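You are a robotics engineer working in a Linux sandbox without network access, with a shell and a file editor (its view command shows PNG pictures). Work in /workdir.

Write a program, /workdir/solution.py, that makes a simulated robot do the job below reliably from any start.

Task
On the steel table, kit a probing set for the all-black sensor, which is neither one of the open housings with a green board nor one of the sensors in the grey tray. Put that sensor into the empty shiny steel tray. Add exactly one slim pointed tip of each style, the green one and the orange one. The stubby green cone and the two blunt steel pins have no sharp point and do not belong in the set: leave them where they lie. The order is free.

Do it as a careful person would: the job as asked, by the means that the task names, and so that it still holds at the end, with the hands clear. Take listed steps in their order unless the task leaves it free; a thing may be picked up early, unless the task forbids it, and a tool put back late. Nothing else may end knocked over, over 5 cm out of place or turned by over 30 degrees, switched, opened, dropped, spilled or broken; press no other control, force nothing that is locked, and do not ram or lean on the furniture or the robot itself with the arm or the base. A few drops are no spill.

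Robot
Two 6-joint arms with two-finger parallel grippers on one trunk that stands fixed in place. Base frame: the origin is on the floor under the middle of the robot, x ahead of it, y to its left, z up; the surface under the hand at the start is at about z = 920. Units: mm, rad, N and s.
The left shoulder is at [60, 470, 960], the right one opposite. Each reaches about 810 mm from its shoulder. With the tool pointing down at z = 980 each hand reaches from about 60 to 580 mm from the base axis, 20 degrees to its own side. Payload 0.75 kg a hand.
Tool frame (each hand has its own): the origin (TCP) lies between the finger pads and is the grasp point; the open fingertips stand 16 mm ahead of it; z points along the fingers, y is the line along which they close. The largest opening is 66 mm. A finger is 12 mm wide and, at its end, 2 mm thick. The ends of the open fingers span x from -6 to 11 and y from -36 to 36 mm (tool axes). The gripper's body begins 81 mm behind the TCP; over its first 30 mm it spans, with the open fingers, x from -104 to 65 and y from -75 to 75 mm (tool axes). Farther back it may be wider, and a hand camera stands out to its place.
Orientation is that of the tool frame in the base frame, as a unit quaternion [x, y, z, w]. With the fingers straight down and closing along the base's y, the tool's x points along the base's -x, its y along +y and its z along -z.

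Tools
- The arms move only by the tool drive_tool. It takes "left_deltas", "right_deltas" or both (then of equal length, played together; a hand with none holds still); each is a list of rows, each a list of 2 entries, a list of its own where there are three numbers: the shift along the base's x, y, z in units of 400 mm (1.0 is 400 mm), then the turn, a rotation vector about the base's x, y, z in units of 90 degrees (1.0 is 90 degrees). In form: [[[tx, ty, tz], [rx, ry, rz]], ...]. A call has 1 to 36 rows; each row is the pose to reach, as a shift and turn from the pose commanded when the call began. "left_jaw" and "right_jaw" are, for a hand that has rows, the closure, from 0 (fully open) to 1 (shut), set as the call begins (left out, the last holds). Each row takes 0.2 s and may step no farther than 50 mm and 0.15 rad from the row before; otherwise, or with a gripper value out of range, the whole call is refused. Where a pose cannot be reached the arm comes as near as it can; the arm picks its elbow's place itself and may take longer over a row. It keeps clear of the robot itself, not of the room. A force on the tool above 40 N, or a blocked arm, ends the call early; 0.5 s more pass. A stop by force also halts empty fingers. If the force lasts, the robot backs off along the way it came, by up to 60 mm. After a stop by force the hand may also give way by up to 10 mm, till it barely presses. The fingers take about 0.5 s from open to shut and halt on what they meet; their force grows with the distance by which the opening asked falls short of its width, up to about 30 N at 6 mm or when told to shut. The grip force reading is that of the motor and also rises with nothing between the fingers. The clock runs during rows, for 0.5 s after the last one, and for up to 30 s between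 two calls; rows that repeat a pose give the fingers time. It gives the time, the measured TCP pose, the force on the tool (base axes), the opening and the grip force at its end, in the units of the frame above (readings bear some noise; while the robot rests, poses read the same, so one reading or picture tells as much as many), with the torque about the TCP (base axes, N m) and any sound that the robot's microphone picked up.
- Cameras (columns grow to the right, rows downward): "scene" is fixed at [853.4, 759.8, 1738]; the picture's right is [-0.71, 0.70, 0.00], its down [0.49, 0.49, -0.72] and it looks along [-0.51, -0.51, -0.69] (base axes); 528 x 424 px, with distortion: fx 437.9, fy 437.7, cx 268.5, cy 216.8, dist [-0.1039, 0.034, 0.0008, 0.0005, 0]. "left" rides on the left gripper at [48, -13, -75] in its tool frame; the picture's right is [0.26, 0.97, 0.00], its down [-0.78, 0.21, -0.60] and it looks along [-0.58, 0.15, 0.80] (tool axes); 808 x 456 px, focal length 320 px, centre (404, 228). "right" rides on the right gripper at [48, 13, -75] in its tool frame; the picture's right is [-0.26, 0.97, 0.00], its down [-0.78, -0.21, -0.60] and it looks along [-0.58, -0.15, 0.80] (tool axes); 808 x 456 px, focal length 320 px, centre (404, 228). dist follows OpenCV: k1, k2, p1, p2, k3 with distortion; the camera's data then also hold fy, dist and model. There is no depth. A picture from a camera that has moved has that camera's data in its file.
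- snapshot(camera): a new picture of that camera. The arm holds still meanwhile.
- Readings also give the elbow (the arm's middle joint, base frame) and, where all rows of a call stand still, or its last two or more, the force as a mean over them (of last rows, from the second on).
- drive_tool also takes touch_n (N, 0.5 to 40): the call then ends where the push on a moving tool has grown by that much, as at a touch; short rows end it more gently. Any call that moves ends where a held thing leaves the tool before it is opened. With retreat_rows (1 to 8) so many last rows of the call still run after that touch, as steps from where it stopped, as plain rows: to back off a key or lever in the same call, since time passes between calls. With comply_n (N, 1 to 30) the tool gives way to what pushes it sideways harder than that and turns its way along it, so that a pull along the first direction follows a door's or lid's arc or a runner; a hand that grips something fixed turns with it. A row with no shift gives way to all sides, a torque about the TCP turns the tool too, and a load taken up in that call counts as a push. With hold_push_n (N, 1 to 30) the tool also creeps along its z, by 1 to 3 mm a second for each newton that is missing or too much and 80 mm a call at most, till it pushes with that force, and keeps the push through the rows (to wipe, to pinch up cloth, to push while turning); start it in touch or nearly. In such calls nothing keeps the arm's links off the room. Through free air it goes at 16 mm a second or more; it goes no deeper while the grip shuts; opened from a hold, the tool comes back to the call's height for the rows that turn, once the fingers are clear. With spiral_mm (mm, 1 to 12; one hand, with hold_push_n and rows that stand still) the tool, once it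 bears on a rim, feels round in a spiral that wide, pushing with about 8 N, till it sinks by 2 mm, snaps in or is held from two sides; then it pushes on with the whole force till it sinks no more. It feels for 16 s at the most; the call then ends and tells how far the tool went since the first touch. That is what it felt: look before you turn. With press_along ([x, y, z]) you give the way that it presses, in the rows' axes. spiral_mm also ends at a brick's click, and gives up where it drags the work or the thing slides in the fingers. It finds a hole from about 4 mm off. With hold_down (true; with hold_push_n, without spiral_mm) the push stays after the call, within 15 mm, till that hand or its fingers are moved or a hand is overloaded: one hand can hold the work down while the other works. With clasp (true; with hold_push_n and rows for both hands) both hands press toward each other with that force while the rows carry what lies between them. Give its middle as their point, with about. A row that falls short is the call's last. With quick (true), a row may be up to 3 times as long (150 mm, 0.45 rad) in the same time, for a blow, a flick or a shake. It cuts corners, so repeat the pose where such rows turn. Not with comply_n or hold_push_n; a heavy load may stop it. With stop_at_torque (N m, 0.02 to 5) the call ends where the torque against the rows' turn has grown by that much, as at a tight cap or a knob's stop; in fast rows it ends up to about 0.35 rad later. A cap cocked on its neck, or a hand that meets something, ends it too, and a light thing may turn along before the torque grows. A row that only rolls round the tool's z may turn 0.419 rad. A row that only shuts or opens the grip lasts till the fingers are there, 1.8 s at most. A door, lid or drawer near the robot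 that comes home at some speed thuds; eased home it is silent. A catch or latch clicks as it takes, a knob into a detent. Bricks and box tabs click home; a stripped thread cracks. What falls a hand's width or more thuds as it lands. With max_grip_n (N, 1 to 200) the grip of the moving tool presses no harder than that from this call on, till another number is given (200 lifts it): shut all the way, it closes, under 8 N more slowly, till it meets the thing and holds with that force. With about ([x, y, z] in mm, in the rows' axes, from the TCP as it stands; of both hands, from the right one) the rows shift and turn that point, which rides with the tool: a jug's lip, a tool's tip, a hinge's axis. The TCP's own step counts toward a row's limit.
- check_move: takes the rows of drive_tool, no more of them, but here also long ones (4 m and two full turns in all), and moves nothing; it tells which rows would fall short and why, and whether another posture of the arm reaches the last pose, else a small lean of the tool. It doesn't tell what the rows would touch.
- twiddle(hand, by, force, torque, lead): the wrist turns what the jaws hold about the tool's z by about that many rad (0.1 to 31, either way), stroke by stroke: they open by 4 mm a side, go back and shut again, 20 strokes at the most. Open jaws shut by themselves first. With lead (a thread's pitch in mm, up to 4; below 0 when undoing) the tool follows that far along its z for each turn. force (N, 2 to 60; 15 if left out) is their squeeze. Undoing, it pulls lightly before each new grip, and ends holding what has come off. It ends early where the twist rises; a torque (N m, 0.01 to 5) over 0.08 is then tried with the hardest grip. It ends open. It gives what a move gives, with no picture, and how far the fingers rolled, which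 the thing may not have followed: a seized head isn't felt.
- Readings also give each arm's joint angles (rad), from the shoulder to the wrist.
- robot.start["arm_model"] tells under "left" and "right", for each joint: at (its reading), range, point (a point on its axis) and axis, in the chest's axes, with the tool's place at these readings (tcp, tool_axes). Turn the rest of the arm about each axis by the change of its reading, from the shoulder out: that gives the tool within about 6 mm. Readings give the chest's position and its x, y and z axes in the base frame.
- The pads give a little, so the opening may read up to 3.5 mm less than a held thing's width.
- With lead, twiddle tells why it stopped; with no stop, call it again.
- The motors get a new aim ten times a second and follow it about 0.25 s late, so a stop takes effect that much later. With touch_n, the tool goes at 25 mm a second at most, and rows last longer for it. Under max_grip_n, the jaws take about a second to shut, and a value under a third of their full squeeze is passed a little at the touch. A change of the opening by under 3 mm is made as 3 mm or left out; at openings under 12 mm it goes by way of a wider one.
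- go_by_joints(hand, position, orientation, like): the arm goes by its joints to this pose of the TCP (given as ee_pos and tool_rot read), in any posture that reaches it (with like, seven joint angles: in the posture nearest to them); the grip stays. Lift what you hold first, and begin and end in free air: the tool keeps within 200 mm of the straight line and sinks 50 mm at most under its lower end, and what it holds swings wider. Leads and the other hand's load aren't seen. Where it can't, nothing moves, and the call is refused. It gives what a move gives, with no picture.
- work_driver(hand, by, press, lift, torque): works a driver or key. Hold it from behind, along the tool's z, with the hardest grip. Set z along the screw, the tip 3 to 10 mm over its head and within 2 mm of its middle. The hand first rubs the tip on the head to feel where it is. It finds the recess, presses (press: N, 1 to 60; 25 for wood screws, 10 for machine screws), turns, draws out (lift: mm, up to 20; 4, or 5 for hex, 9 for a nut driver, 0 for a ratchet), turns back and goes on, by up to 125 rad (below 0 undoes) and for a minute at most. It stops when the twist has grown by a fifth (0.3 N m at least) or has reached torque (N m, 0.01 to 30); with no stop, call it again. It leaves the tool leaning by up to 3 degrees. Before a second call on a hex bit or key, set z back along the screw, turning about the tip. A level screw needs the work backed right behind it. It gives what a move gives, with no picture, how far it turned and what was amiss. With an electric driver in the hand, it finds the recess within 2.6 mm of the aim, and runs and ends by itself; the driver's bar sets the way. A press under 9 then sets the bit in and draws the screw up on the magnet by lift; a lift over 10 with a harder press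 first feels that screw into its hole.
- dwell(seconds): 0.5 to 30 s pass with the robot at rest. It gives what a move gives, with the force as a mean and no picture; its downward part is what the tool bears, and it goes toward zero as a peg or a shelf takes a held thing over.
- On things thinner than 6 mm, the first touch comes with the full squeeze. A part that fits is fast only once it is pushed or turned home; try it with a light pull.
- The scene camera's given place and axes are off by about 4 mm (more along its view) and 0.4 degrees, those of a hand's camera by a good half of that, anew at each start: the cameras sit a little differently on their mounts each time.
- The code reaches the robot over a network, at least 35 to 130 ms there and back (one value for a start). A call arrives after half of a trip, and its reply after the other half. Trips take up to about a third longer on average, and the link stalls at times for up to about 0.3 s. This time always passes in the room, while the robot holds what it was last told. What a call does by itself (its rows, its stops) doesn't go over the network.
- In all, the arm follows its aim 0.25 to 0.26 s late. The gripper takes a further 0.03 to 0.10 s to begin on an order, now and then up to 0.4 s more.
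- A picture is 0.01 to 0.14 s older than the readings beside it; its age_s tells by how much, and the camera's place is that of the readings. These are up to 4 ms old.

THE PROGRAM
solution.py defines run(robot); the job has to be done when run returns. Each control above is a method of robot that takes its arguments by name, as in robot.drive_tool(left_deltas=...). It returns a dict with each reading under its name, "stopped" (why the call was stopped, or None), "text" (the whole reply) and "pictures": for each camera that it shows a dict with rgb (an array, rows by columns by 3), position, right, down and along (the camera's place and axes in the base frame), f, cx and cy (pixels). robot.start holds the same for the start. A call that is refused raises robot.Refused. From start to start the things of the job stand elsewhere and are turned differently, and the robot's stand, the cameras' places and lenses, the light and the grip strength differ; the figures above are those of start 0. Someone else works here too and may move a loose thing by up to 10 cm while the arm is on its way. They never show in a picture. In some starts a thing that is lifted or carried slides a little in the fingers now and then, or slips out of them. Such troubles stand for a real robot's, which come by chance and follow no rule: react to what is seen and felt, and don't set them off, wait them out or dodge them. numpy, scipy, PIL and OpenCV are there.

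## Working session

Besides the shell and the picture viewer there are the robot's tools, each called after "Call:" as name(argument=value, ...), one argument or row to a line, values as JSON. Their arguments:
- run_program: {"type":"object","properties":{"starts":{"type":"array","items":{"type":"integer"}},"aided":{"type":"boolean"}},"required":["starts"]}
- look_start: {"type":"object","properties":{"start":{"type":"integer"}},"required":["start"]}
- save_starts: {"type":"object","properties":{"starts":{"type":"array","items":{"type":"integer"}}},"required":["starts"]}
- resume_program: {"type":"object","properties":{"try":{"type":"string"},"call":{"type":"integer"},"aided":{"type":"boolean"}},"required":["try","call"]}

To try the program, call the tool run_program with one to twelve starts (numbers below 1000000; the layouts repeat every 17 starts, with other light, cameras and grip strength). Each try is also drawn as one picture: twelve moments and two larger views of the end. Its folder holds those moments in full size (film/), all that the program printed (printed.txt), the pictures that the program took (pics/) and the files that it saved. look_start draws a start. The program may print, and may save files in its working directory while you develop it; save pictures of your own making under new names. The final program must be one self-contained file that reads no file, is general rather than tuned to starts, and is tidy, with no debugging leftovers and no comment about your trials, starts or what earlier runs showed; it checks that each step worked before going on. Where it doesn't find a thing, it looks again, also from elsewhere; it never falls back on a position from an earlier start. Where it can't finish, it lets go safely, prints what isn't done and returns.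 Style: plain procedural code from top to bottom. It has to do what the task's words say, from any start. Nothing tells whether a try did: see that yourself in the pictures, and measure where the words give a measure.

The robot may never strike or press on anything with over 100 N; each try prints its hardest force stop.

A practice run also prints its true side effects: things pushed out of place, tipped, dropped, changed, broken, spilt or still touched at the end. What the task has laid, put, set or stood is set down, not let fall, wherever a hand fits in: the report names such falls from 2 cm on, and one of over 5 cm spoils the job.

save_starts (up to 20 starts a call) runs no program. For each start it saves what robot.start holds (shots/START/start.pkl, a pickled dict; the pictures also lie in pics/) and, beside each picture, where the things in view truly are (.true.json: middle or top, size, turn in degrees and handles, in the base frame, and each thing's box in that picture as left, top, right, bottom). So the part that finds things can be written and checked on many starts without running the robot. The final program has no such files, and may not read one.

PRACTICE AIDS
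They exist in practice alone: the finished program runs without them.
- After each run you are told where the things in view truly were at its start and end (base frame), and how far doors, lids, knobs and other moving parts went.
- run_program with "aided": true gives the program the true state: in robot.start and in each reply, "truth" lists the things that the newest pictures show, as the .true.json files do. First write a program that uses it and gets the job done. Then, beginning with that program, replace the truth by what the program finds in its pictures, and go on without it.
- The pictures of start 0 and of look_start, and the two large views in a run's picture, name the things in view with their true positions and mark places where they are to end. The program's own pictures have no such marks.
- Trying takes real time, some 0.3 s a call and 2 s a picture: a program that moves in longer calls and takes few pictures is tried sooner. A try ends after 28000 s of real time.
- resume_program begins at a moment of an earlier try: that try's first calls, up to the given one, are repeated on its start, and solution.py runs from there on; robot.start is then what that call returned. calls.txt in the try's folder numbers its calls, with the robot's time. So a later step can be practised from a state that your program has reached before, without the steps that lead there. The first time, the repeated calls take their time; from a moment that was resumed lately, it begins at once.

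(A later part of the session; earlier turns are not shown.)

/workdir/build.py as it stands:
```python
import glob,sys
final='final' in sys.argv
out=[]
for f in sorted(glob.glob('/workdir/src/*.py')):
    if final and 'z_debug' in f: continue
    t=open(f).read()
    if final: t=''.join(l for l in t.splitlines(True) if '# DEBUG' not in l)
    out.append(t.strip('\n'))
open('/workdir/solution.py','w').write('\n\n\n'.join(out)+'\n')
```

Call:
run_program(
  starts=[4027,4025,5010,4026,4028],
)

```text
start 4027: the program ran to its end; ended at 592 s after 342 calls; force stops 0; side effects: none; picture: runs/037_start4027/film.png
truly, at the start (base frame, mm): pressure sensor middle [619.0, 207.0, 957.0], turned 179.0 degrees; steel tray middle [460.0, 50.0, 945.0], turned 0.0 degrees; dosing nozzle middle [510.0, -117.0, 927.0], turned 0.0 degrees; dosing nozzle middle [410.0, -117.0, 927.0], turned 0.0 degrees; tumbling cone middle [664.0, 99.0, 932.0], turned 119.0 degrees; eight millimetre gauge pin middle [631.0, -113.0, 925.0], turned 0.0 degrees; nine millimetre gauge pin middle [371.0, 277.0, 926.0], turned 0.0 degrees
truly, at the end (base frame, mm): pressure sensor middle [591.0, 267.0, 957.0], turned -165.0 degrees; steel tray middle [460.0, 50.0, 945.0], turned 0.0 degrees; dosing nozzle middle [510.0, -117.0, 927.0], turned 0.0 degrees; dosing nozzle middle [410.0, -117.0, 927.0], turned 0.0 degrees; tumbling cone middle [664.0, 99.0, 932.0], turned 119.0 degrees; eight millimetre gauge pin middle [631.0, -113.0, 925.0], turned 0.0 degrees; nine millimetre gauge pin middle [371.0, 277.0, 926.0], turned 0.0 degrees; long harness plug middle [768.0, 483.0, 930.0], turned -125.0 degrees; returned sensor middle [590.0, -560.0, 961.0], turned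 1.0 degrees; staked housing middle [590.0, -385.0, 937.0], turned -95.0 degrees; harness wire middle [856.0, 424.0, 925.0]; short harness coil middle [863.0, 49.0, 927.0], turned -50.0 degrees; long harness coil middle [938.0, 261.0, 934.0], turned -38.0 degrees; returned sensor middle [710.0, -560.0, 961.0], turned 2.0 degrees; incoming tray middle [710.0, -560.0, 930.0], turned 0.0 degrees; harness wire middle [853.0, -63.0, 924.0]
flat/37.1:0 port/18.2:0 flat/35.5:SLIP port/18.2:SLIP flat/35.2:0 port/18.2:0 flat/35.5:0 port/18.2:0 flat/35.2:0 port/17.9:0 flat/35.2:SLIP port/17.9:0 flat/35.2:0 port/17.6:0 flat/35.5:0 port/17.9:0

start 4025: the program ran to its end; ended at 591 s after 358 calls; force stops 0; side effects: none; picture: runs/037_start4025/film.png
truly, at the start (base frame, mm): pressure sensor middle [606.0, 195.0, 957.0], turned 177.0 degrees; steel tray middle [384.0, 104.0, 945.0], turned -170.0 degrees; dosing nozzle middle [560.0, -67.0, 927.0], turned 0.0 degrees; dosing nozzle middle [460.0, -67.0, 927.0], turned 0.0 degrees; tumbling cone middle [754.0, -71.0, 932.0], turned 148.0 degrees; eight millimetre gauge pin middle [681.0, -63.0, 925.0], turned 0.0 degrees; nine millimetre gauge pin middle [421.0, 327.0, 926.0], turned 0.0 degrees
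truly, at the end (base frame, mm): pressure sensor middle [672.0, 175.0, 957.0], turned -139.0 degrees; steel tray middle [384.0, 104.0, 945.0], turned -170.0 degrees; dosing nozzle middle [560.0, -67.0, 927.0], turned 0.0 degrees; dosing nozzle middle [460.0, -67.0, 927.0], turned 0.0 degrees; tumbling cone middle [754.0, -71.0, 932.0], turned 148.0 degrees; eight millimetre gauge pin middle [681.0, -63.0, 925.0], turned 0.0 degrees; nine millimetre gauge pin middle [421.0, 327.0, 926.0], turned 0.0 degrees; short harness coil middle [913.0, 99.0, 927.0], turned -50.0 degrees; harness wire middle [903.0, -13.0, 924.0]; harness wire middle [943.0, 8.0, 925.0]; returned sensor middle [640.0, -510.0, 961.0], turned 1.0 degrees; long harness coil middle [988.0, 311.0, 934.0], turned -38.0 degrees; staked housing middle [640.0, -335.0, 937.0], turned -95.0 degrees; harness wire middle [906.0, 474.0, 925.0]; long harness plug middle [818.0, 533.0, 930.0], turned -125.0 degrees; short harness plug middle [1012.0, -1.0, 930.0], turned 72.0 degrees
flat/37.6:0 port/17.9:0 - port/17.8:SLIP flat/37.0:0 port/17.6:0 flat/37.0:0 port/17.8:0 flat/37.2:SLIP port/17.8:0 - port/17.6:0 flat/36.1:SLIP - flat/35.5:SLIP port/17.8:0

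start 5010: the program ran to its end; ended at 637 s after 366 calls; force stops 0; side effects: none; picture: runs/037_start5010/film.png
truly, at the start (base frame, mm): pressure sensor middle [544.0, 265.0, 957.0], turned -49.0 degrees; steel tray middle [447.0, 28.0, 945.0], turned -28.0 degrees; dosing nozzle middle [560.0, -167.0, 927.0], turned 0.0 degrees; dosing nozzle middle [460.0, -167.0, 927.0], turned 0.0 degrees; tumbling cone middle [674.0, -50.0, 932.0], turned -5.0 degrees; eight millimetre gauge pin middle [681.0, -163.0, 925.0], turned 0.0 degrees; nine millimetre gauge pin middle [421.0, 227.0, 926.0], turned 0.0 degrees
truly, at the end (base frame, mm): pressure sensor middle [588.0, 297.0, 957.0], turned -40.0 degrees; steel tray middle [447.0, 28.0, 945.0], turned -28.0 degrees; dosing nozzle middle [560.0, -167.0, 927.0], turned 0.0 degrees; dosing nozzle middle [460.0, -167.0, 927.0], turned 0.0 degrees; tumbling cone middle [674.0, -50.0, 932.0], turned -5.0 degrees; eight millimetre gauge pin middle [681.0, -163.0, 925.0], turned 0.0 degrees; nine millimetre gauge pin middle [421.0, 227.0, 926.0], turned 0.0 degrees; long harness plug middle [818.0, 433.0, 930.0], turned -125.0 degrees; harness wire middle [906.0, 374.0, 925.0]; staked housing middle [640.0, -435.0, 937.0], turned -95.0 degrees; returned sensor middle [640.0, -610.0, 961.0], turned 1.0 degrees; long harness coil middle [988.0, 211.0, 934.0], turned -38.0 degrees
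flat/35.0:0 port/18.1:0 flat/35.0:0 port/18.1:0 flat/35.0:0 port/18.1:SLIP flat/35.1:0 port/17.9:0 flat/35.0:0 port/17.7:0 flat/35.0:0 port/18.4:0 flat/35.1:0 port/18.4:0 flat/35.1:0 port/18.4:0

start 4026: the program ran to its end; ended at 618 s after 353 calls; force stops 0; side effects: none; picture: runs/037_start4026/film.png
truly, at the start (base frame, mm): pressure sensor middle [596.0, 168.0, 957.0], turned -66.0 degrees; steel tray middle [390.0, -122.0, 945.0], turned 6.0 degrees; dosing nozzle middle [560.0, -267.0, 927.0], turned 0.0 degrees; dosing nozzle middle [460.0, -267.0, 927.0], turned 0.0 degrees; tumbling cone middle [685.0, -122.0, 932.0], turned -59.0 degrees; eight millimetre gauge pin middle [681.0, -263.0, 925.0], turned 0.0 degrees; nine millimetre gauge pin middle [421.0, 127.0, 926.0], turned 0.0 degrees
truly, at the end (base frame, mm): pressure sensor middle [540.0, 128.0, 957.0], turned -63.0 degrees; steel tray middle [390.0, -122.0, 945.0], turned 6.0 degrees; dosing nozzle middle [560.0, -267.0, 927.0], turned 0.0 degrees; dosing nozzle middle [460.0, -267.0, 927.0], turned 0.0 degrees; tumbling cone middle [685.0, -122.0, 932.0], turned -59.0 degrees; eight millimetre gauge pin middle [681.0, -263.0, 925.0], turned 0.0 degrees; nine millimetre gauge pin middle [421.0, 127.0, 926.0], turned 0.0 degrees; long harness plug middle [818.0, 333.0, 930.0], turned -125.0 degrees; staked housing middle [640.0, -535.0, 937.0], turned -95.0 degrees; harness wire middle [906.0, 274.0, 925.0]; returned sensor middle [640.0, -710.0, 961.0], turned 1.0 degrees; short harness coil middle [913.0, -101.0, 927.0], turned -50.0 degrees
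flat/35.2:0 port/17.7:6 flat/35.2:0 port/17.7:SLIP flat/35.2:0 port/17.7:0 flat/35.2:0 port/17.7:0 flat/35.2:SLIP port/18.4:0 flat/35.6:0 port/18.4:0 flat/35.9:0 port/18.4:0 flat/36.1:0 port/17.9:0

start 4028: the program ran to its end; ended at 556 s after 334 calls; force stops 0; side effects: none; picture: runs/037_start4028/film.png
truly, at the start (base frame, mm): pressure sensor middle [645.0, 291.0, 957.0], turned -123.0 degrees; steel tray middle [366.0, 11.0, 945.0], turned 99.0 degrees; dosing nozzle middle [510.0, -167.0, 927.0], turned 0.0 degrees; dosing nozzle middle [410.0, -167.0, 927.0], turned 0.0 degrees; tumbling cone middle [531.0, -63.0, 932.0], turned -122.0 degrees; eight millimetre gauge pin middle [631.0, -163.0, 925.0], turned 0.0 degrees; nine millimetre gauge pin middle [371.0, 227.0, 926.0], turned 0.0 degrees; staked housing middle [590.0, -435.0, 937.0], turned -95.0 degrees
truly, at the end (base frame, mm): pressure sensor middle [658.0, 252.0, 957.0], turned -127.0 degrees; steel tray middle [366.0, 11.0, 945.0], turned 99.0 degrees; dosing nozzle middle [510.0, -167.0, 927.0], turned 0.0 degrees; dosing nozzle middle [410.0, -167.0, 927.0], turned 0.0 degrees; tumbling cone middle [531.0, -63.0, 932.0], turned -122.0 degrees; eight millimetre gauge pin middle [631.0, -163.0, 925.0], turned 0.0 degrees; nine millimetre gauge pin middle [371.0, 227.0, 926.0], turned 0.0 degrees; long harness plug middle [768.0, 433.0, 930.0], turned -125.0 degrees; harness wire middle [856.0, 374.0, 925.0]; long harness coil middle [938.0, 211.0, 934.0], turned -38.0 degrees; staked housing middle [590.0, -435.0, 937.0], turned -95.0 degrees; returned sensor middle [590.0, -610.0, 961.0], turned 1.0 degrees; short harness coil middle [863.0, -1.0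, 927.0], turned -50.0 degrees; harness wire middle [853.0, -113.0, 924.0]; returned sensor middle [710.0, -610.0, 961.0], turned 2.0 degrees; staked housing middle [730.0, -465.0, 937.0], turned -94.0 degrees
flat/35.4:0 port/18.1:0 flat/35.4:0 port/18.1:0 flat/35.4:0 port/18.1:0 flat/35.2:0 port/18.2:0 flat/35.2:0 port/17.9:0 flat/35.0:0 port/17.8:SLIP flat/35.0:SLIP port/17.8:0 flat/35.0:0 port/17.8:0
```

```bash
cd /workdir && python build.py final && mkdir -p old/v21 && cp src/*.py old/v21/ && cp solution.py old/final_v21.py && awk 'length>120' solution.py; grep -n -i "debug\|DBG\|open(\|truth\|trial\|pickle\|imwrite\|TEST\|VARIANTS" solution.py; python -c "import solution"; sed -n '/^def hangs_well/,/^def sensor_matches/p;/^CARRY_LEAN/,/^def holding/p;/^def deliver/,/^def put_back/p' solution.py
```

```text
def hangs_well(job, arm):
    """Whether the load is still held and has not swung between the pads. Notes a slide or swing of the sensor."""
    if not holding(arm) or arm['holds']['name'] != 'sensor' or 'up' in arm['holds']:
        return holding(arm)
    view, load, pose = hand_view(job, dict(arm, holds=None), []), load_of(arm), tool(arm)
    down = -load['rot'][:, 2]
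    guesses = [swung(load, placed(PAD, pose), angle * pose['rot'][:, 1]) for angle in np.linspace(-0.9, 0.9, 13)]
    guesses += [shifted(load, slide * down) for slide in (7, 14, 21)]
    matches = [fit(view, guess, 4, close_to(guess)) for guess in guesses]
    sensor = best_of(view, matches, 0.5, 0.25) or load
    askew = angle_between(load['rot'], sensor['rot']) > 0.32 and sensor['score'] > 0.55
    slide = (sensor['pos'] - load['pos']) @ down
    if askew or slide > 6:
        sensor = sensor if askew else shifted(load, slide * down)
        arm['source'] = within_reach(arm, carried(pose, sensor, carried(load, pose, arm['source'])))
        note_load(arm, sensor)
    return not askew


def sensor_matches(job, view, centre, radius, tracked=()):
CARRY_LEAN = 0.7
CARRY_LOOKS = ((0, 0), (0, 0), (0.5, 0), (0, 120), (-0.5, 120))     # swing round the tray, and aim beside it
DOWN = 13.0                                 # a load that halts higher than this above its place has met something else
TRIES = 7                                   # for each thing


def holding(arm):
def deliver(job, arm):
    """Carry the held thing over the tray and set it down in it; returns whether it got there."""
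    things, name = job['things'], arm['holds']['name']
    for attempt, (swing, aside) in enumerate(CARRY_LOOKS):
        height = TABLE + max(TRAY_HEIGHT + 28 + hang(arm, attitude(0, CARRY_LEAN)) + 10 * attempt, 115)
        point = things['tray']['pos'] + UP * 25
        point += aside * level_unit(bearing_of(arm, point) + swing - np.sign(arm['shoulder'][1]) * np.pi / 2)
        arrived = travel(job, arm, look_pose(arm, point, height, CARRY_LEAN, 0.3, swing))
        if not hangs_well(job, arm):
            return False
        if not arrived or not see_tray(job, arm):
            continue
        place = plan_place(arm, things, name)
        if place is None:
            return False
        if hover(job, arm, place, attempt > 0):
            set_down(job, arm, place)
            if not hangs_well(job, arm):
                return False
            if np.vstack(parts_of(load_of(arm)))[:, 2].min() < TABLE + TRAY_FLOOR + DOWN:
                return True
        if not holding(arm):
            return False
    return False


def put_back(job, arm):
```

Call:
run_program(
  starts=[6000,6001,6002,6003,6004,6005,6006,6007,6008,6009,6010,6011],
)

```text
start 6000: the program ran to its end; ended at 167 s after 88 calls; force stops 0; side effects: none; picture: runs/038_start6000/film.png
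truly, at the start (base frame, mm): pressure sensor middle [645.0, 291.0, 957.0], turned -123.0 degrees; steel tray middle [366.0, 11.0, 945.0], turned 99.0 degrees; dosing nozzle middle [510.0, -167.0, 927.0], turned 0.0 degrees; dosing nozzle middle [410.0, -167.0, 927.0], turned 0.0 degrees; tumbling cone middle [531.0, -63.0, 932.0], turned -122.0 degrees; eight millimetre gauge pin middle [631.0, -163.0, 925.0], turned 0.0 degrees; nine millimetre gauge pin middle [371.0, 227.0, 926.0], turned 0.0 degrees
truly, at the end (base frame, mm): pressure sensor middle [371.0, 35.0, 961.0], turned -157.0 degrees; steel tray middle [367.0, 15.0, 945.0], turned 99.0 degrees; dosing nozzle middle [409.0, -44.0, 931.0], turned -90.0 degrees; dosing nozzle middle [342.0, -45.0, 931.0], turned -90.0 degrees; tumbling cone middle [531.0, -63.0, 932.0], turned -122.0 degrees; eight millimetre gauge pin middle [631.0, -163.0, 925.0], turned 0.0 degrees; nine millimetre gauge pin middle [371.0, 227.0, 926.0], turned 0.0 degrees; staked housing middle [590.0, -435.0, 937.0], turned -95.0 degrees; returned sensor middle [590.0, -610.0, 961.0], turned 1.0 degrees; returned sensor middle [710.0, -610.0, 961.0], turned 2.0 degrees; staked housing middle [730.0, -465.0, 937.0], turned -94.0 degrees; incoming tray middle [710.0, -610.0, 930.0], turned 0.0 degrees
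The sensor and both tips lie in the tray.

start 6001: the program ran to its end; ended at 209 s after 112 calls; force stops 0; side effects: none; picture: runs/038_start6001/film.png
truly, at the start (base frame, mm): pressure sensor middle [656.0, 286.0, 957.0], turned -84.0 degrees; steel tray middle [355.0, 0.0, 945.0], turned 165.0 degrees; dosing nozzle middle [510.0, -167.0, 927.0], turned 0.0 degrees; dosing nozzle middle [410.0, -167.0, 927.0], turned 0.0 degrees; tumbling cone middle [684.0, 46.0, 932.0], turned 23.0 degrees; eight millimetre gauge pin middle [631.0, -163.0, 925.0], turned 0.0 degrees; nine millimetre gauge pin middle [371.0, 227.0, 926.0], turned 0.0 degrees
truly, at the end (base frame, mm): pressure sensor middle [377.0, 6.0, 961.0], turned -116.0 degrees; steel tray middle [352.0, 4.0, 945.0], turned 165.0 degrees; dosing nozzle middle [294.0, 63.0, 931.0], turned -169.0 degrees; dosing nozzle middle [291.0, -23.0, 931.0], turned -15.0 degrees; tumbling cone middle [684.0, 46.0, 932.0], turned 23.0 degrees; eight millimetre gauge pin middle [631.0, -163.0, 925.0], turned 0.0 degrees; nine millimetre gauge pin middle [371.0, 227.0, 926.0], turned 0.0 degrees; staked housing middle [590.0, -435.0, 937.0], turned -95.0 degrees; returned sensor middle [590.0, -610.0, 961.0], turned 1.0 degrees; returned sensor middle [710.0, -610.0, 961.0], turned 2.0 degrees; incoming tray middle [710.0, -610.0, 930.0], turned 0.0 degrees; staked housing middle [730.0, -465.0, 937.0], turned -94.0 degrees
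The sensor and both tips lie in the tray.

start 6002: the program ran to its end; ended at 162 s after 86 calls; force stops 0; side effects: none; picture: runs/038_start6002/film.png
truly, at the start (base frame, mm): pressure sensor middle [623.0, 149.0, 957.0], turned -175.0 degrees; steel tray middle [330.0, -14.0, 945.0], turned -8.0 degrees; dosing nozzle middle [510.0, -217.0, 927.0], turned 0.0 degrees; dosing nozzle middle [410.0, -217.0, 927.0], turned 0.0 degrees; tumbling cone middle [706.0, 11.0, 932.0], turned -169.0 degrees; eight millimetre gauge pin middle [631.0, -213.0, 925.0], turned 0.0 degrees; nine millimetre gauge pin middle [371.0, 177.0, 926.0], turned 0.0 degrees
truly, at the end (base frame, mm): pressure sensor middle [316.0, -6.0, 961.0], turned 140.0 degrees; steel tray middle [325.0, -10.0, 945.0], turned -9.0 degrees; dosing nozzle middle [397.0, 9.0, 931.0], turned -31.0 degrees; dosing nozzle middle [374.0, -50.0, 931.0], turned -13.0 degrees; tumbling cone middle [706.0, 11.0, 932.0], turned -169.0 degrees; eight millimetre gauge pin middle [631.0, -213.0, 925.0], turned 0.0 degrees; nine millimetre gauge pin middle [371.0, 177.0, 926.0], turned 0.0 degrees; staked housing middle [590.0, -485.0, 937.0], turned -95.0 degrees; returned sensor middle [590.0, -660.0, 961.0], turned 1.0 degrees
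The sensor and both tips lie in the tray.

start 6003: the program ran to its end; ended at 189 s after 102 calls; force stops 0; side effects: none; picture: runs/038_start6003/film.png
truly, at the start (base frame, mm): pressure sensor middle [663.0, 250.0, 957.0], turned -40.0 degrees; steel tray middle [452.0, -33.0, 945.0], turned -169.0 degrees; dosing nozzle middle [510.0, -217.0, 927.0], turned 0.0 degrees; dosing nozzle middle [410.0, -217.0, 927.0], turned 0.0 degrees; tumbling cone middle [661.0, -81.0, 932.0], turned -144.0 degrees; eight millimetre gauge pin middle [631.0, -213.0, 925.0], turned 0.0 degrees; nine millimetre gauge pin middle [371.0, 177.0, 926.0], turned 0.0 degrees
truly, at the end (base frame, mm): pressure sensor middle [461.0, -23.0, 961.0], turned -33.0 degrees; steel tray middle [447.0, -33.0, 945.0], turned -169.0 degrees; dosing nozzle middle [373.0, -7.0, 931.0], turned 29.0 degrees; dosing nozzle middle [398.0, -76.0, 931.0], turned 16.0 degrees; tumbling cone middle [661.0, -81.0, 932.0], turned -144.0 degrees; eight millimetre gauge pin middle [631.0, -213.0, 925.0], turned 0.0 degrees; nine millimetre gauge pin middle [371.0, 177.0, 926.0], turned 0.0 degrees; staked housing middle [590.0, -485.0, 937.0], turned -95.0 degrees; returned sensor middle [590.0, -660.0, 961.0], turned 1.0 degrees
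The sensor has slipped from the fingers.
The sensor and both tips lie in the tray.

start 6004: the program ran to its end; ended at 163 s after 86 calls; force stops 0; side effects: none; picture: runs/038_start6004/film.png
truly, at the start (base frame, mm): pressure sensor middle [605.0, 283.0, 957.0], turned -83.0 degrees; steel tray middle [345.0, -55.0, 945.0], turned 8.0 degrees; dosing nozzle middle [510.0, -217.0, 927.0], turned 0.0 degrees; dosing nozzle middle [410.0, -217.0, 927.0], turned 0.0 degrees; tumbling cone middle [732.0, -205.0, 932.0], turned -177.0 degrees; eight millimetre gauge pin middle [631.0, -213.0, 925.0], turned 0.0 degrees; nine millimetre gauge pin middle [371.0, 177.0, 926.0], turned 0.0 degrees
truly, at the end (base frame, mm): pressure sensor middle [317.0, -56.0, 961.0], turned -129.0 degrees; steel tray middle [343.0, -53.0, 945.0], turned 8.0 degrees; dosing nozzle middle [404.0, 0.0, 931.0], turned -30.0 degrees; dosing nozzle middle [407.0, -70.0, 931.0], turned -17.0 degrees; tumbling cone middle [732.0, -205.0, 932.0], turned -177.0 degrees; eight millimetre gauge pin middle [631.0, -213.0, 925.0], turned 0.0 degrees; nine millimetre gauge pin middle [371.0, 177.0, 926.0], turned 0.0 degrees; staked housing middle [590.0, -485.0, 937.0], turned -95.0 degrees; returned sensor middle [590.0, -660.0, 961.0], turned 1.0 degrees
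The sensor and both tips lie in the tray.

start 6005: the program ran to its end; ended at 152 s after 83 calls; force stops 0; side effects: none; picture: runs/038_start6005/film.png
truly, at the start (base frame, mm): pressure sensor middle [688.0, 233.0, 957.0], turned 151.0 degrees; steel tray middle [383.0, 69.0, 945.0], turned -12.0 degrees; dosing nozzle middle [560.0, -167.0, 927.0], turned 0.0 degrees; dosing nozzle middle [460.0, -167.0, 927.0], turned 0.0 degrees; tumbling cone middle [684.0, 50.0, 932.0], turned -82.0 degrees; eight millimetre gauge pin middle [681.0, -163.0, 925.0], turned 0.0 degrees; nine millimetre gauge pin middle [421.0, 227.0, 926.0], turned 0.0 degrees
truly, at the end (base frame, mm): pressure sensor middle [417.0, 71.0, 961.0], turned 119.0 degrees; steel tray middle [378.0, 72.0, 945.0], turned -13.0 degrees; dosing nozzle middle [333.0, 131.0, 931.0], turned -9.0 degrees; dosing nozzle middle [321.0, 55.0, 931.0], turned -15.0 degrees; tumbling cone middle [684.0, 50.0, 932.0], turned -82.0 degrees; eight millimetre gauge pin middle [681.0, -163.0, 925.0], turned 0.0 degrees; nine millimetre gauge pin middle [421.0, 227.0, 926.0], turned 0.0 degrees; staked housing middle [640.0, -435.0, 937.0], turned -95.0 degrees; returned sensor middle [640.0, -610.0, 961.0], turned 1.0 degrees
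The sensor and both tips lie in the tray.

start 6006: the program ran to its end; ended at 193 s after 109 calls; force stops 0; side effects: none; picture: runs/038_start6006/film.png
truly, at the start (base frame, mm): pressure sensor middle [673.0, 278.0, 957.0], turned 78.0 degrees; steel tray middle [412.0, 115.0, 945.0], turned -68.0 degrees; dosing nozzle middle [560.0, -67.0, 927.0], turned 0.0 degrees; dosing nozzle middle [460.0, -67.0, 927.0], turned 0.0 degrees; tumbling cone middle [723.0, 110.0, 932.0], turned -19.0 degrees; eight millimetre gauge pin middle [681.0, -63.0, 925.0], turned 0.0 degrees; nine millimetre gauge pin middle [421.0, 327.0, 926.0], turned 0.0 degrees
truly, at the end (base frame, mm): pressure sensor middle [412.0, 126.0, 961.0], turned 84.0 degrees; steel tray middle [413.0, 111.0, 945.0], turned -67.0 degrees; dosing nozzle middle [477.0, 80.0, 931.0], turned -53.0 degrees; dosing nozzle middle [403.0, 33.0, 931.0], turned -55.0 degrees; tumbling cone middle [723.0, 110.0, 932.0], turned -19.0 degrees; eight millimetre gauge pin middle [681.0, -63.0, 925.0], turned 0.0 degrees; nine millimetre gauge pin middle [421.0, 327.0, 926.0], turned 0.0 degrees; returned sensor middle [640.0, -510.0, 961.0], turned 1.0 degrees; staked housing middle [640.0, -335.0, 937.0], turned -95.0 degrees
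The sensor has slipped from the fingers.
The sensor and both tips lie in the tray.

start 6007: the program ran to its end; ended at 165 s after 86 calls; force stops 0; side effects: none; picture: runs/038_start6007/film.png
truly, at the start (base frame, mm): pressure sensor middle [667.0, 204.0, 957.0], turned -50.0 degrees; steel tray middle [427.0, -64.0, 945.0], turned -169.0 degrees; dosing nozzle middle [510.0, -217.0, 927.0], turned 0.0 degrees; dosing nozzle middle [410.0, -217.0, 927.0], turned 0.0 degrees; tumbling cone middle [660.0, -20.0, 932.0], turned 47.0 degrees; eight millimetre gauge pin middle [631.0, -213.0, 925.0], turned 0.0 degrees; nine millimetre gauge pin middle [371.0, 177.0, 926.0], turned 0.0 degrees
truly, at the end (base frame, mm): pressure sensor middle [443.0, -60.0, 961.0], turned -80.0 degrees; steel tray middle [420.0, -65.0, 945.0], turned -169.0 degrees; dosing nozzle middle [356.0, -27.0, 931.0], turned 16.0 degrees; dosing nozzle middle [374.0, -111.0, 931.0], turned 15.0 degrees; tumbling cone middle [660.0, -20.0, 932.0], turned 47.0 degrees; eight millimetre gauge pin middle [631.0, -213.0, 925.0], turned 0.0 degrees; nine millimetre gauge pin middle [371.0, 177.0, 926.0], turned 0.0 degrees; staked housing middle [590.0, -485.0, 937.0], turned -95.0 degrees; returned sensor middle [590.0, -660.0, 961.0], turned 1.0 degrees
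The sensor and both tips lie in the tray.

start 6008: the program ran to its end; ended at 164 s after 86 calls; force stops 0; side effects: none; picture: runs/038_start6008/film.png
truly, at the start (base frame, mm): pressure sensor middle [472.0, 136.0, 957.0], turned -89.0 degrees; steel tray middle [398.0, -86.0, 945.0], turned 0.0 degrees; dosing nozzle middle [510.0, -217.0, 927.0], turned 0.0 degrees; dosing nozzle middle [410.0, -217.0, 927.0], turned 0.0 degrees; tumbling cone middle [704.0, 5.0, 932.0], turned 102.0 degrees; eight millimetre gauge pin middle [631.0, -213.0, 925.0], turned 0.0 degrees; nine millimetre gauge pin middle [371.0, 177.0, 926.0], turned 0.0 degrees
truly, at the end (base frame, mm): pressure sensor middle [380.0, -80.0, 961.0], turned -105.0 degrees; steel tray middle [402.0, -84.0, 945.0], turned 0.0 degrees; dosing nozzle middle [455.0, -31.0, 931.0], turned -15.0 degrees; dosing nozzle middle [461.0, -108.0, 931.0], turned -15.0 degrees; tumbling cone middle [704.0, 5.0, 932.0], turned 102.0 degrees; eight millimetre gauge pin middle [631.0, -213.0, 925.0], turned 0.0 degrees; nine millimetre gauge pin middle [371.0, 177.0, 926.0], turned 0.0 degrees; staked housing middle [590.0, -485.0, 937.0], turned -95.0 degrees; returned sensor middle [590.0, -660.0, 961.0], turned 1.0 degrees; staked housing middle [730.0, -515.0, 937.0], turned -94.0 degrees
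The sensor and both tips lie in the tray.

start 6009: the program ran to its end; ended at 155 s after 83 calls; force stops 0; side effects: none; picture: runs/038_start6009/film.png
truly, at the start (base frame, mm): pressure sensor middle [591.0, 317.0, 957.0], turned 63.0 degrees; steel tray middle [401.0, 40.0, 945.0], turned -109.0 degrees; dosing nozzle middle [560.0, -167.0, 927.0], turned 0.0 degrees; dosing nozzle middle [460.0, -167.0, 927.0], turned 0.0 degrees; tumbling cone middle [754.0, 73.0, 932.0], turned 140.0 degrees; eight millimetre gauge pin middle [681.0, -163.0, 925.0], turned 0.0 degrees; nine millimetre gauge pin middle [421.0, 227.0, 926.0], turned 0.0 degrees
truly, at the end (base frame, mm): pressure sensor middle [406.0, 60.0, 961.0], turned 16.0 degrees; steel tray middle [398.0, 42.0, 945.0], turned -110.0 degrees; dosing nozzle middle [442.0, -9.0, 931.0], turned -53.0 degrees; dosing nozzle middle [346.0, 0.0, 931.0], turned -18.0 degrees; tumbling cone middle [754.0, 73.0, 932.0], turned 140.0 degrees; eight millimetre gauge pin middle [681.0, -163.0, 925.0], turned 0.0 degrees; nine millimetre gauge pin middle [421.0, 227.0, 926.0], turned 0.0 degrees; staked housing middle [640.0, -435.0, 937.0], turned -95.0 degrees; returned sensor middle [640.0, -610.0, 961.0], turned 1.0 degrees
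The sensor and both tips lie in the tray.

start 6010: the program ran to its end; ended at 158 s after 86 calls; force stops 0; side effects: none; picture: runs/038_start6010/film.png
truly, at the start (base frame, mm): pressure sensor middle [600.0, 216.0, 957.0], turned -144.0 degrees; steel tray middle [490.0, -64.0, 945.0], turned 86.0 degrees; dosing nozzle middle [510.0, -217.0, 927.0], turned 0.0 degrees; dosing nozzle middle [410.0, -217.0, 927.0], turned 0.0 degrees; tumbling cone middle [632.0, -132.0, 932.0], turned -54.0 degrees; eight millimetre gauge pin middle [631.0, -213.0, 925.0], turned 0.0 degrees; nine millimetre gauge pin middle [371.0, 177.0, 926.0], turned 0.0 degrees
truly, at the end (base frame, mm): pressure sensor middle [478.0, -33.0, 961.0], turned -158.0 degrees; steel tray middle [491.0, -58.0, 945.0], turned 85.0 degrees; dosing nozzle middle [495.0, -127.0, 931.0], turned -89.0 degrees; dosing nozzle middle [445.0, -109.0, 931.0], turned -91.0 degrees; tumbling cone middle [632.0, -132.0, 932.0], turned -54.0 degrees; eight millimetre gauge pin middle [631.0, -213.0, 925.0], turned 0.0 degrees; nine millimetre gauge pin middle [371.0, 177.0, 926.0], turned 0.0 degrees; staked housing middle [590.0, -485.0, 937.0], turned -95.0 degrees; returned sensor middle [590.0, -660.0, 961.0], turned 1.0 degrees; staked housing middle [730.0, -515.0, 937.0], turned -94.0 degrees; returned sensor middle [710.0, -660.0, 961.0], turned 2.0 degrees
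The sensor and both tips lie in the tray.

start 6011: the program ran to its end; ended at 159 s after 85 calls; force stops 0; side effects: none; picture: runs/038_start6011/film.png
truly, at the start (base frame, mm): pressure sensor middle [647.0, 174.0, 957.0], turned 70.0 degrees; steel tray middle [375.0, -17.0, 945.0], turned -68.0 degrees; dosing nozzle middle [510.0, -217.0, 927.0], turned 0.0 degrees; dosing nozzle middle [410.0, -217.0, 927.0], turned 0.0 degrees; tumbling cone middle [625.0, -24.0, 932.0], turned -160.0 degrees; eight millimetre gauge pin middle [631.0, -213.0, 925.0], turned 0.0 degrees; nine millimetre gauge pin middle [371.0, 177.0, 926.0], turned 0.0 degrees
truly, at the end (base frame, mm): pressure sensor middle [378.0, 1.0, 961.0], turned 42.0 degrees; steel tray middle [376.0, -25.0, 945.0], turned -68.0 degrees; dosing nozzle middle [432.0, -69.0, 931.0], turned -91.0 degrees; dosing nozzle middle [365.0, -82.0, 931.0], turned -75.0 degrees; tumbling cone middle [625.0, -24.0, 932.0], turned -160.0 degrees; eight millimetre gauge pin middle [631.0, -213.0, 925.0], turned 0.0 degrees; nine millimetre gauge pin middle [371.0, 177.0, 926.0], turned 0.0 degrees; staked housing middle [590.0, -485.0, 937.0], turned -95.0 degrees; returned sensor middle [590.0, -660.0, 961.0], turned 1.0 degrees
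The sensor and both tips lie in the tray.
```

```bash
cd /workdir && cmp solution.py old/final_v21.py && wc solution.py && ls runs | tail -14 && ls runs/038_start6003
```

```text
 1389  8588 66336 solution.py
037_start5010
038_start6000
038_start6001
038_start6002
038_start6003
038_start6004
038_start6005
038_start6006
038_start6007
038_start6008
038_start6009
038_start6010
038_start6011
replay
calls.txt
film
film.png
pics
printed.txt
solution.py
```

```bash
cd /workdir && sed -n 1,400p solution.py
```

```text
"""Kit the all-black sensor and the green and the orange tip into the steel tray.

Things are found by fitting their shapes to the pictures: first in the scene camera, then ever
closer in the hand cameras, which also show how far each arm's readings are off. Each grasp and
each place in the tray is chosen for reach and clearance. Lengths are in mm, angles in rad.
A pose is a dict with 'pos' and 'rot'; a thing is a pose with a 'name' and, if it has tumbled,
with the direction in its own frame that now points 'up'.
"""
import cv2
import numpy as np
from scipy.spatial import ConvexHull
from scipy.spatial.transform import Rotation

TABLE = 920.0
UP = np.array([0.0, 0.0, 1.0])
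KIT = ('green tip', 'orange tip', 'sensor')
TRAY_HALF = np.array([109.0, 89.0])
TRAY_CORNERS = TRAY_HALF * [[1, 1], [-1, 1], [-1, -1], [1, -1], [1, 1]]
TRAY_HEIGHT, TRAY_FLOOR = 50.0, 4.0
BEAD, CREASE = 1.5, 2.2                     # half widths of the tray's rim and of its inner edges
OPENING = 66.0
PAD = np.array([3.0, 0.0, 8.0])             # where the fingers hold a thing, in the tool frame


# ---------------------------------------------------------------- geometry and shapes

def turn(vector):
    return Rotation.from_rotvec(vector).as_matrix()


def turn_between(start, end):
    return Rotation.from_matrix(end @ start.T).as_rotvec()


def angle_between(start, end):
    return np.linalg.norm(turn_between(start, end))


def heading_of(vector):
    return np.arctan2(vector[..., 1], vector[..., 0])


def level_unit(heading):
    return np.array([np.cos(heading), np.sin(heading), 0.0])


def wrapped(angle):
    return (angle + np.pi) % (2 * np.pi) - np.pi


def uprighting(direction):
    """The least turn that stands a unit vector upright, as a rotation vector."""
    axis = np.cross(direction, UP)
    return axis / (np.linalg.norm(axis) + 1e-9) * np.arccos(np.clip(direction[2], -1, 1))


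def placed(points, pose):
    return points @ pose['rot'].T + pose['pos']


def seen_from(points, pose):
    return (points - pose['pos']) @ pose['rot']


def carried(thing, start, end):
    """A thing or pose after riding along with a frame that went from one pose to another."""
    return dict(thing, pos=placed(seen_from(thing['pos'], start), end), rot=end['rot'] @ start['rot'].T @ thing['rot'])


def shifted(pose, shift):
    return dict(pose, pos=pose['pos'] + shift)


def swung(pose, pivot, spin):
    return dict(pose, pos=pivot + turn(spin) @ (pose['pos'] - pivot), rot=turn(spin) @ pose['rot'])


def block(xs, ys, zs):
    return np.array([[x, y, z] for x in xs for y in ys for z in zs], float)


def ring(centre, radius, axis, count=16):
    """Points on a circle round the x, y or z axis (0, 1 or 2)."""
    angles = np.arange(count) * 2 * np.pi / count
    return np.roll(np.c_[0 * angles, np.cos(angles), np.sin(angles)], axis, 1) * radius + centre


# Shapes are lists of convex parts. The sensor's origin is under its port, a tip's in its hub.
SENSOR = [
    np.vstack([block((-20.5, 20.5), (-13, 47), (0, 30)), block((-18.5, 18.5), (-11, 45), (33.5,))]),
    block((-18, 18), (-47, -13), (1, 25.5)),
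    np.vstack([ring([x, 14, z], 13, 2) for x in (-39, 39) for z in (0, 17)] + [block((-20, 20), (-11, 39), (0, 17))]),
    np.vstack([ring([0, 0, z], 9.7, 2) for z in (33, 47)]),
    np.vstack([ring([0, 0, z], 7.5, 2) for z in (47, 72.5)]),
]
TIP = [
    np.vstack([ring([x, 0, 0], radius, 0) for x, radius in ((-8.8, 7), (-7.8, 8), (7.8, 8), (8.8, 7))]),
    np.vstack([ring([8.8, 0, 0], 6.1, 0), ring([36, 0, 0], 1, 0)]),
]
SHAPES = {'sensor': SENSOR, 'green tip': TIP, 'orange tip': TIP}
FINGER = [
    np.vstack([block((-2, 8), (0, 2), (16,)), block((-14, 22), (0, 21), (-58,))]),
    np.vstack([ring([18, y, -51], 11, 1, 8) for y in (2, 22)]),
    block((-21, 20), (2, 23), (-55, -75)),
]
HAND_BODY = [
    block((-22, 22), (-76, 76), (-72, -100)),
    np.vstack([block((55,), (-25, 25), (-71,)), block((20, 66), (-25, 25), (-83, -95))]),
    block((-104, -30), (-25, 25), (-90, -138)),
    block((-35, 35), (-35, 35), (-100, -200)),
]


def fingers(gap):
    return [(part + [0, gap / 2, 0]) * [1, side, 1] for side in (-1, 1) for part in FINGER]


def parts_of(thing):
    return [placed(part, thing) for part in SHAPES[thing['name']]]


def upward(thing):
    """The direction that points straight up when a thing rests."""
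    return thing['rot'] @ thing.get('up', UP)


def stature(thing):
    """The height of a thing's origin above what it rests on."""
    return 0.0 if thing['name'] == 'tray' else -(np.vstack(SHAPES[thing['name']]) @ thing.get('up', UP)).min()


def swollen(parts, by):
    return [(part[:, None] + block(*[(-by, by)] * 3)).reshape(-1, 3) for part in parts]


def in_tray(tray, thing):
    """Whether a thing lies wholly between the tray's walls, down on its floor."""
    corners = seen_from(np.vstack(parts_of(thing)), tray)
    return (np.abs(corners[:, :2]) < TRAY_HALF + 6).all() and corners[:, 2].min() < 20


# ---------------------------------------------------------------- pictures

def project(view, points):
    local = (points - view['pos']) @ view['axes'].T
    x, y = np.moveaxis(local[..., :2] / np.maximum(local[..., 2:], 2.0), -1, 0)
    if view['dist'].any():
        k1, k2, p1, p2, k3 = view['dist']
        r = np.minimum(x * x + y * y, 2.0)
        grow = 1 + k1 * r + k2 * r ** 2 + k3 * r ** 3
        x, y = x * grow + 2 * p1 * x * y + p2 * (r + 2 * x * x), y * grow + p1 * (r + 2 * y * y) + 2 * p2 * x * y
    return np.stack([x, y], -1) * view['focal'] + view['centre']


def back_project(view, pixels, height):
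    """Where the rays through these pixels meet the level plane at this height."""
    flat = (np.asarray(pixels, float).reshape(-1, 1, 2) - view['centre']) / view['focal']
    rays = np.c_[cv2.undistortPoints(flat, np.eye(3), view['dist'])[:, 0], np.ones(len(flat))] @ view['axes']
    return view['pos'] + rays * (height - view['pos'][2]) / np.minimum(rays[:, 2:], -1e-3)


def pixels_per_mm(view, point):
    return view['focal'][0] / max((point - view['pos']) @ view['axes'][2], 30)


def sample(image, pixels):
    flat = pixels.astype(np.float32).reshape(len(pixels), -1, 2)
    return cv2.remap(image, flat, None, cv2.INTER_LINEAR).reshape(pixels.shape[:-1] + image.shape[2:])


def paint(view, parts):
    """The mask of the pixels that these convex parts cover."""
    mask = np.zeros(view['rgb'].shape[:2], np.uint8)
    for part in parts:
        pixels = np.clip(project(view, part), -20000, 20000)
        cv2.fillConvexPoly(mask, cv2.convexHull(np.round(pixels * 8).astype(np.int32)), 1, shift=3)
    return mask


def make_view(picture, hidden, tilt_doubt, height_doubt):
    """A picture with its camera and the layers that the fits use; `hidden` parts mask it.

    The doubts say how far the camera's tilt and height may be off.
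    """
    view = dict(rgb=picture['rgb'], pos=np.array(picture['position'], float),
                axes=np.array([picture['right'], picture['down'], picture['along']], float),
                focal=np.array([picture['f'], picture.get('fy', picture['f'])]),
                centre=np.array([picture['cx'], picture['cy']]) - 0.5,
                dist=np.array(picture.get('dist', np.zeros(5)), float),
                tilt_doubt=tilt_doubt, height_doubt=height_doubt)
    clear = 1 - cv2.dilate(paint(view, hidden), np.ones((7, 7)))
    clear[:3], clear[-3:], clear[:, :3], clear[:, -3:] = 0, 0, 0, 0
    view['clear'] = clear.astype(np.float32)
    rgb = cv2.GaussianBlur(picture['rgb'].astype(np.float32), (0, 0), 0.7)
    grey = rgb.mean(2)
    steel = (clear > 0) & (grey > np.percentile(grey[clear > 0], 45)) & (grey < 235)
    white = np.median(rgb[steel], 0) if steel.any() else np.ones(3)
    gains = np.float32(white.mean() / white)
    red, green, blue = np.moveaxis(np.minimum(rgb * gains, 250 * gains.min()), 2, 0)    # glare stays white
    floor = 0.25 * np.float32(white.mean())
    view['dark'] = -np.log(grey + floor / 2)
    view['vivid'] = np.ptp([red, green, blue], axis=0) / (6 * floor)
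    view['green'] = np.clip(np.minimum(green - red, 1.3 * (green - blue)) / (green + floor), 0, 1)
    view['orange'] = np.clip(np.minimum(1.2 * (red - green), 4 * (green - blue)) / (red + floor), 0, 1)
    return view


def slopes(layer, blur):
    smooth = cv2.GaussianBlur(layer, (0, 0), blur)
    return np.dstack([cv2.Sobel(smooth, cv2.CV_32F, 1, 0), cv2.Sobel(smooth, cv2.CV_32F, 0, 1)]) / 8


# ---------------------------------------------------------------- fitting shapes to edges

# The layer in which a thing's edges show, and the slope of a faint edge there.
EDGES = {'tray': ('dark', 0.015), 'sensor': ('dark', 0.04), 'green tip': ('vivid', 0.02), 'orange tip': ('vivid', 0.02)}


def outline(view, parts, count=160):
    """Evenly spread points on the silhouette of convex parts, with their outward normals in the picture."""
    hulls = []
    for part in parts:
        pixels = project(view, part)
        order = cv2.convexHull(pixels.astype(np.float32), returnPoints=False).ravel()
        sides = np.roll(pixels[order], -1, 0) - pixels[order]
        lengths = np.linalg.norm(sides, axis=1) + 1e-9
        hulls.append((part[order], pixels[order], lengths, sides[:, ::-1] * [1, -1] / lengths[:, None]))
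    spacing = sum(hull[2].sum() for hull in hulls) / (2 * count)
    points, normals = [], []
    for corners, _, lengths, outward in hulls:
        ends = np.cumsum(lengths)
        along = np.arange(spacing / 2, ends[-1], spacing)
        side = np.searchsorted(ends, along)
        share = ((ends[side] - along) / lengths[side])[:, None]
        points.append(corners[side] * share + np.roll(corners, -1, 0)[side] * (1 - share))
        normals.append(outward[side])
    points, normals = np.vstack(points), np.vstack(normals)
    beyond = project(view, points) + 0.7 * normals
    outside = [(beyond @ outward.T - (pixels * outward).sum(1)).max(1) > 0 for _, pixels, _, outward in hulls]
    free = np.flatnonzero(np.all(outside, 0))
    free = free[np.sort(np.unique(np.round(beyond[free] / spacing) @ [1, 1j], return_index=True)[1])]
    return points[free], normals[free]


def tray_edges(view, tray):
    """Points and normals on both flanks of the tray's bright rim and of the dark creases that are in sight."""
    eye = (view['pos'] - tray['pos']) @ tray['rot']
    lines = [(np.r_[a, 0], np.r_[a, TRAY_HEIGHT], 4, 0.5) for a in TRAY_CORNERS[:4]]
    for a, b in zip(TRAY_CORNERS, TRAY_CORNERS[1:]):
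        foot = 0 if eye[:2] @ (a + b) > (a + b) @ (a + b) / 2 else TRAY_FLOOR / 2
        lines.append((np.r_[a, foot], np.r_[b, foot], 16, CREASE))
        lines.append((np.r_[a, TRAY_HEIGHT], np.r_[b, TRAY_HEIGHT], 20, -BEAD))
    points = np.vstack([np.linspace(a, b, count + 2)[1:-1] for a, b, count, _ in lines])
    ways = np.vstack([np.tile(b - a, (count, 1)) for a, b, count, _ in lines])
    widths = np.concatenate([np.full(count, width) for _, _, count, width in lines])[:, None]
    at_rim = points + (eye - points) * (TRAY_HEIGHT - points[:, 2:]) / np.maximum(eye[2] - points[:, 2:], 1)
    seen = (np.abs(at_rim[:, :2]) < TRAY_HALF + 0.01).all(1)
    seen |= ((np.abs(points[:, :2]) > TRAY_HALF - 0.01) & (eye[:2] * np.sign(points[:, :2]) > TRAY_HALF)).any(1)
    across = np.cross(ways, points - eye)
    across /= np.linalg.norm(across, axis=1)[:, None]
    sides = project(view, placed(points + ways / 200, tray)) - project(view, placed(points, tray))
    normals = sides[:, ::-1] * [1, -1] / (np.linalg.norm(sides, axis=1)[:, None] + 1e-9)
    flanks = [placed(points + side * widths * across, tray)[seen] for side in (1, -1)]
    return np.vstack(flanks), np.vstack([normals[seen], -normals[seen]])


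def edges_of(view, thing):
    """The edge points of a thing that lie in the clear part of a picture, and their share of all."""
    if thing['name'] == 'tray':
        points, normals = tray_edges(view, thing)
    else:
        points, normals = outline(view, parts_of(thing))
    clear = sample(view['clear'], project(view, points)) > 0.99
    return points[clear], normals[clear], clear.mean()


def edge_evidence(view, thing, pixels, normals, offsets):
    """How much the picture looks like this thing's edge at each offset along each normal (0 to 1)."""
    layer, faint = EDGES[thing['name']]
    if 'slopes ' + layer not in view:
        view['slopes ' + layer] = slopes(view[layer], 0.6) * view['clear'][..., None]
    slope = sample(view['slopes ' + layer], pixels[:, None] + offsets[:, None] * normals[:, None])
    size = np.linalg.norm(slope, axis=2) + 1e-6
    agree = np.maximum(-(slope * normals[:, None]).sum(2) / size, 0)
    return agree ** 6 * size / (size + faint)


def fit(view, thing, reach, prior):
    """Move a thing till its edges lie on the picture's, seeking `reach` mm far at first.

    `prior(thing)` gives the rows and misses that say what is known of its pose beforehand.
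    The result holds its score (0 to 1) and the share of its outline that was in sight.
    """
    thing = dict(thing, score=0.0, share=0.0)
    scale = pixels_per_mm(view, thing['pos'])
    for width in np.geomspace(max(reach * scale, 3.0), 1.5, 9):
        points, normals, _ = edges_of(view, thing)
        if len(points) < 20:
            return thing
        pixels = project(view, points)
        offsets = np.arange(-np.ceil(1.5 * width), np.ceil(1.5 * width) + 0.1, 0.5)
        evidence = edge_evidence(view, thing, pixels, normals, offsets) ** 3
        slope = np.stack([((project(view, points + step) - pixels) * normals).sum(1) for step in np.eye(3)], 1)
        rows = np.c_[slope, np.cross(points - thing['pos'], slope)]
        known, miss = prior(thing)
        change = np.zeros(6)
        for narrow in (0.7, 0.55, 0.4):
            near = evidence * np.exp(-0.5 * ((offsets - (rows @ change)[:, None]) / (narrow * width)) ** 2)
            total = near.sum(1) + 1e-9
            weight = total / (total + 0.1) * 0.12 / (max(0.25 * width, 0.6) ** 2 + (0.5 * scale) ** 2)
            change = np.linalg.solve(rows.T * weight @ rows + known.T @ known + np.diag([1e-4] * 3 + [0.1] * 3),
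                                     rows.T * weight @ (near @ offsets / total) + known.T @ miss)
        thing['pos'], thing['rot'] = thing['pos'] + change[:3], turn(change[3:]) @ thing['rot']
    points, normals, thing['share'] = edges_of(view, thing)
    if len(points) >= 20:
        evidence = edge_evidence(view, thing, project(view, points), normals, np.linspace(-1, 1, 9) * max(1.5, scale))
        thing['score'] = evidence.max(1).mean()
    return thing


def resting(view, height, known=None):
    """The prior of a thing that rests level with its origin at this height, and near its known pose if it has one."""
    def prior(thing):
        normal, sight = upward(thing), view['pos'] - thing['pos']
        rows = np.array([[0, 0, 0, 0, 1, 0], [0, 0, 0, -1, 0, 0], np.r_[-normal, np.cross(normal, sight)]])
        miss = np.r_[-normal[:2], view['pos'][2] - height - normal @ sight]
        doubt = [view['tilt_doubt'], view['tilt_doubt'], view['height_doubt']]
        if known is not None:
            rows = np.vstack([rows, np.eye(6)[[0, 1, 5]]])
            miss = np.r_[miss, (known['pos'] - thing['pos'])[:2], turn_between(thing['rot'], known['rot'])[2]]
            doubt += [20, 20, 0.15]
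        return rows / np.c_[doubt], miss / doubt
    return prior


def close_to(guess):
    """The prior of a thing whose pose is about that of a guess."""
    def prior(thing):
        doubt = np.repeat([5, 0.1], 3)
        return np.diag(1 / doubt), np.r_[guess['pos'] - thing['pos'], turn_between(thing['rot'], guess['rot'])] / doubt
    return prior


def grounded(thing):
    """The prior of a thing that lies any way up with its lowest corner on the table."""
    corners = np.vstack(parts_of(thing))
    low = corners[corners[:, 2].argmin()]
    return np.r_[UP, np.cross(low - thing['pos'], UP)][None] / 4, np.array([TABLE - low[2]]) / 4


# ---------------------------------------------------------------- finding the things

def top_view(view, layer, height, centre, radius, cell):
    """A layer seen from above on a level plane: its values, where they are clear, and their places."""
    steps = np.arange(-radius, radius + 1, cell)
    places = np.dstack(np.meshgrid(centre[0] + steps, centre[1] + steps, [height]))
    pixels = project(view, places)
    blur = max(0.4 * cell * pixels_per_mm(view, np.r_[centre[:2], height]), 0.3)
    ahead = (places - view['pos']) @ view['axes'][2] > 20
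    return sample(cv2.GaussianBlur(view[layer], (0, 0), blur), pixels), ahead * sample(view['clear'], pixels), places


def peaks(scores, apart, count):
    """The indices of the highest local maxima of a map."""
    rows, cols = np.nonzero((scores >= cv2.dilate(scores, np.ones((apart, apart)))) & (scores > 0))
    order = np.argsort(-scores[rows, cols])[:count]
    return list(zip(rows[order], cols[order]))


def dark_spots(view, centre, radius, count):
    """Places where something of the sensor's size is darker than what lies round it."""
    dark, clear, places = top_view(view, 'dark', TABLE + 20, centre, radius + 80, 4.0)
    inner, outer = (cv2.GaussianBlur(np.dstack([dark * clear, clear]), (0, 0), blur) for blur in (5, 14))
    contrast = inner[..., 0] / (inner[..., 1] + 1e-4) - outer[..., 0] / (outer[..., 1] + 1e-4)
    contrast *= (inner[..., 1] > 0.4) & (np.abs(places[..., :2] - centre[:2]).max(2) <= radius)
    return [places[cell] for cell in peaks(np.float32(contrast - 0.03), 15, count)]


def sweep(view, guesses, slack, count):
    """Swing each guess up to `slack` mm across the line of sight; returns those that meet the most edges."""
    name, sight = guesses[0]['name'], guesses[0]['pos'] - view['pos']
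    layer, faint = EDGES[name]
    order = 2 if name == 'tray' else 1
    slope = -slopes(view[layer], 0.8) @ np.complex64([1, 1j]) * view['clear']
    field = (slope / (np.abs(slope) + 1e-6)) ** order * np.abs(slope) / (np.abs(slope) + faint)
    pitch = max(slack / 10, 2.5)
    blur = 0.8 * pitch * pixels_per_mm(view, guesses[0]['pos'])
    field = cv2.GaussianBlur(np.dstack([field.real, field.imag]), (0, 0), blur)
    steps = np.arange(-slack, slack + 0.1, pitch) / np.linalg.norm(sight)
    spins = np.dstack(np.meshgrid(steps, steps)).reshape(-1, 2) @ np.linalg.svd(sight[None])[2][1:]
    swings = turn(spins)
    ranked = []
    for guess in guesses:
        points, normals, _ = edges_of(view, guess)
        if len(points) < 20:
            continue
        wanted = (normals[::2] @ [1, 1j]) ** order
        seen = sample(field, project(view, (points[::2] - view['pos']) @ swings.transpose(0, 2, 1) + view['pos']))
        scores = (seen[..., 0] @ wanted.real + seen[..., 1] @ wanted.imag) / (len(wanted) + 10)
        ranked += [(scores.reshape(len(steps), -1)[cell], guess, spins.reshape(len(steps), -1, 3)[cell])
```

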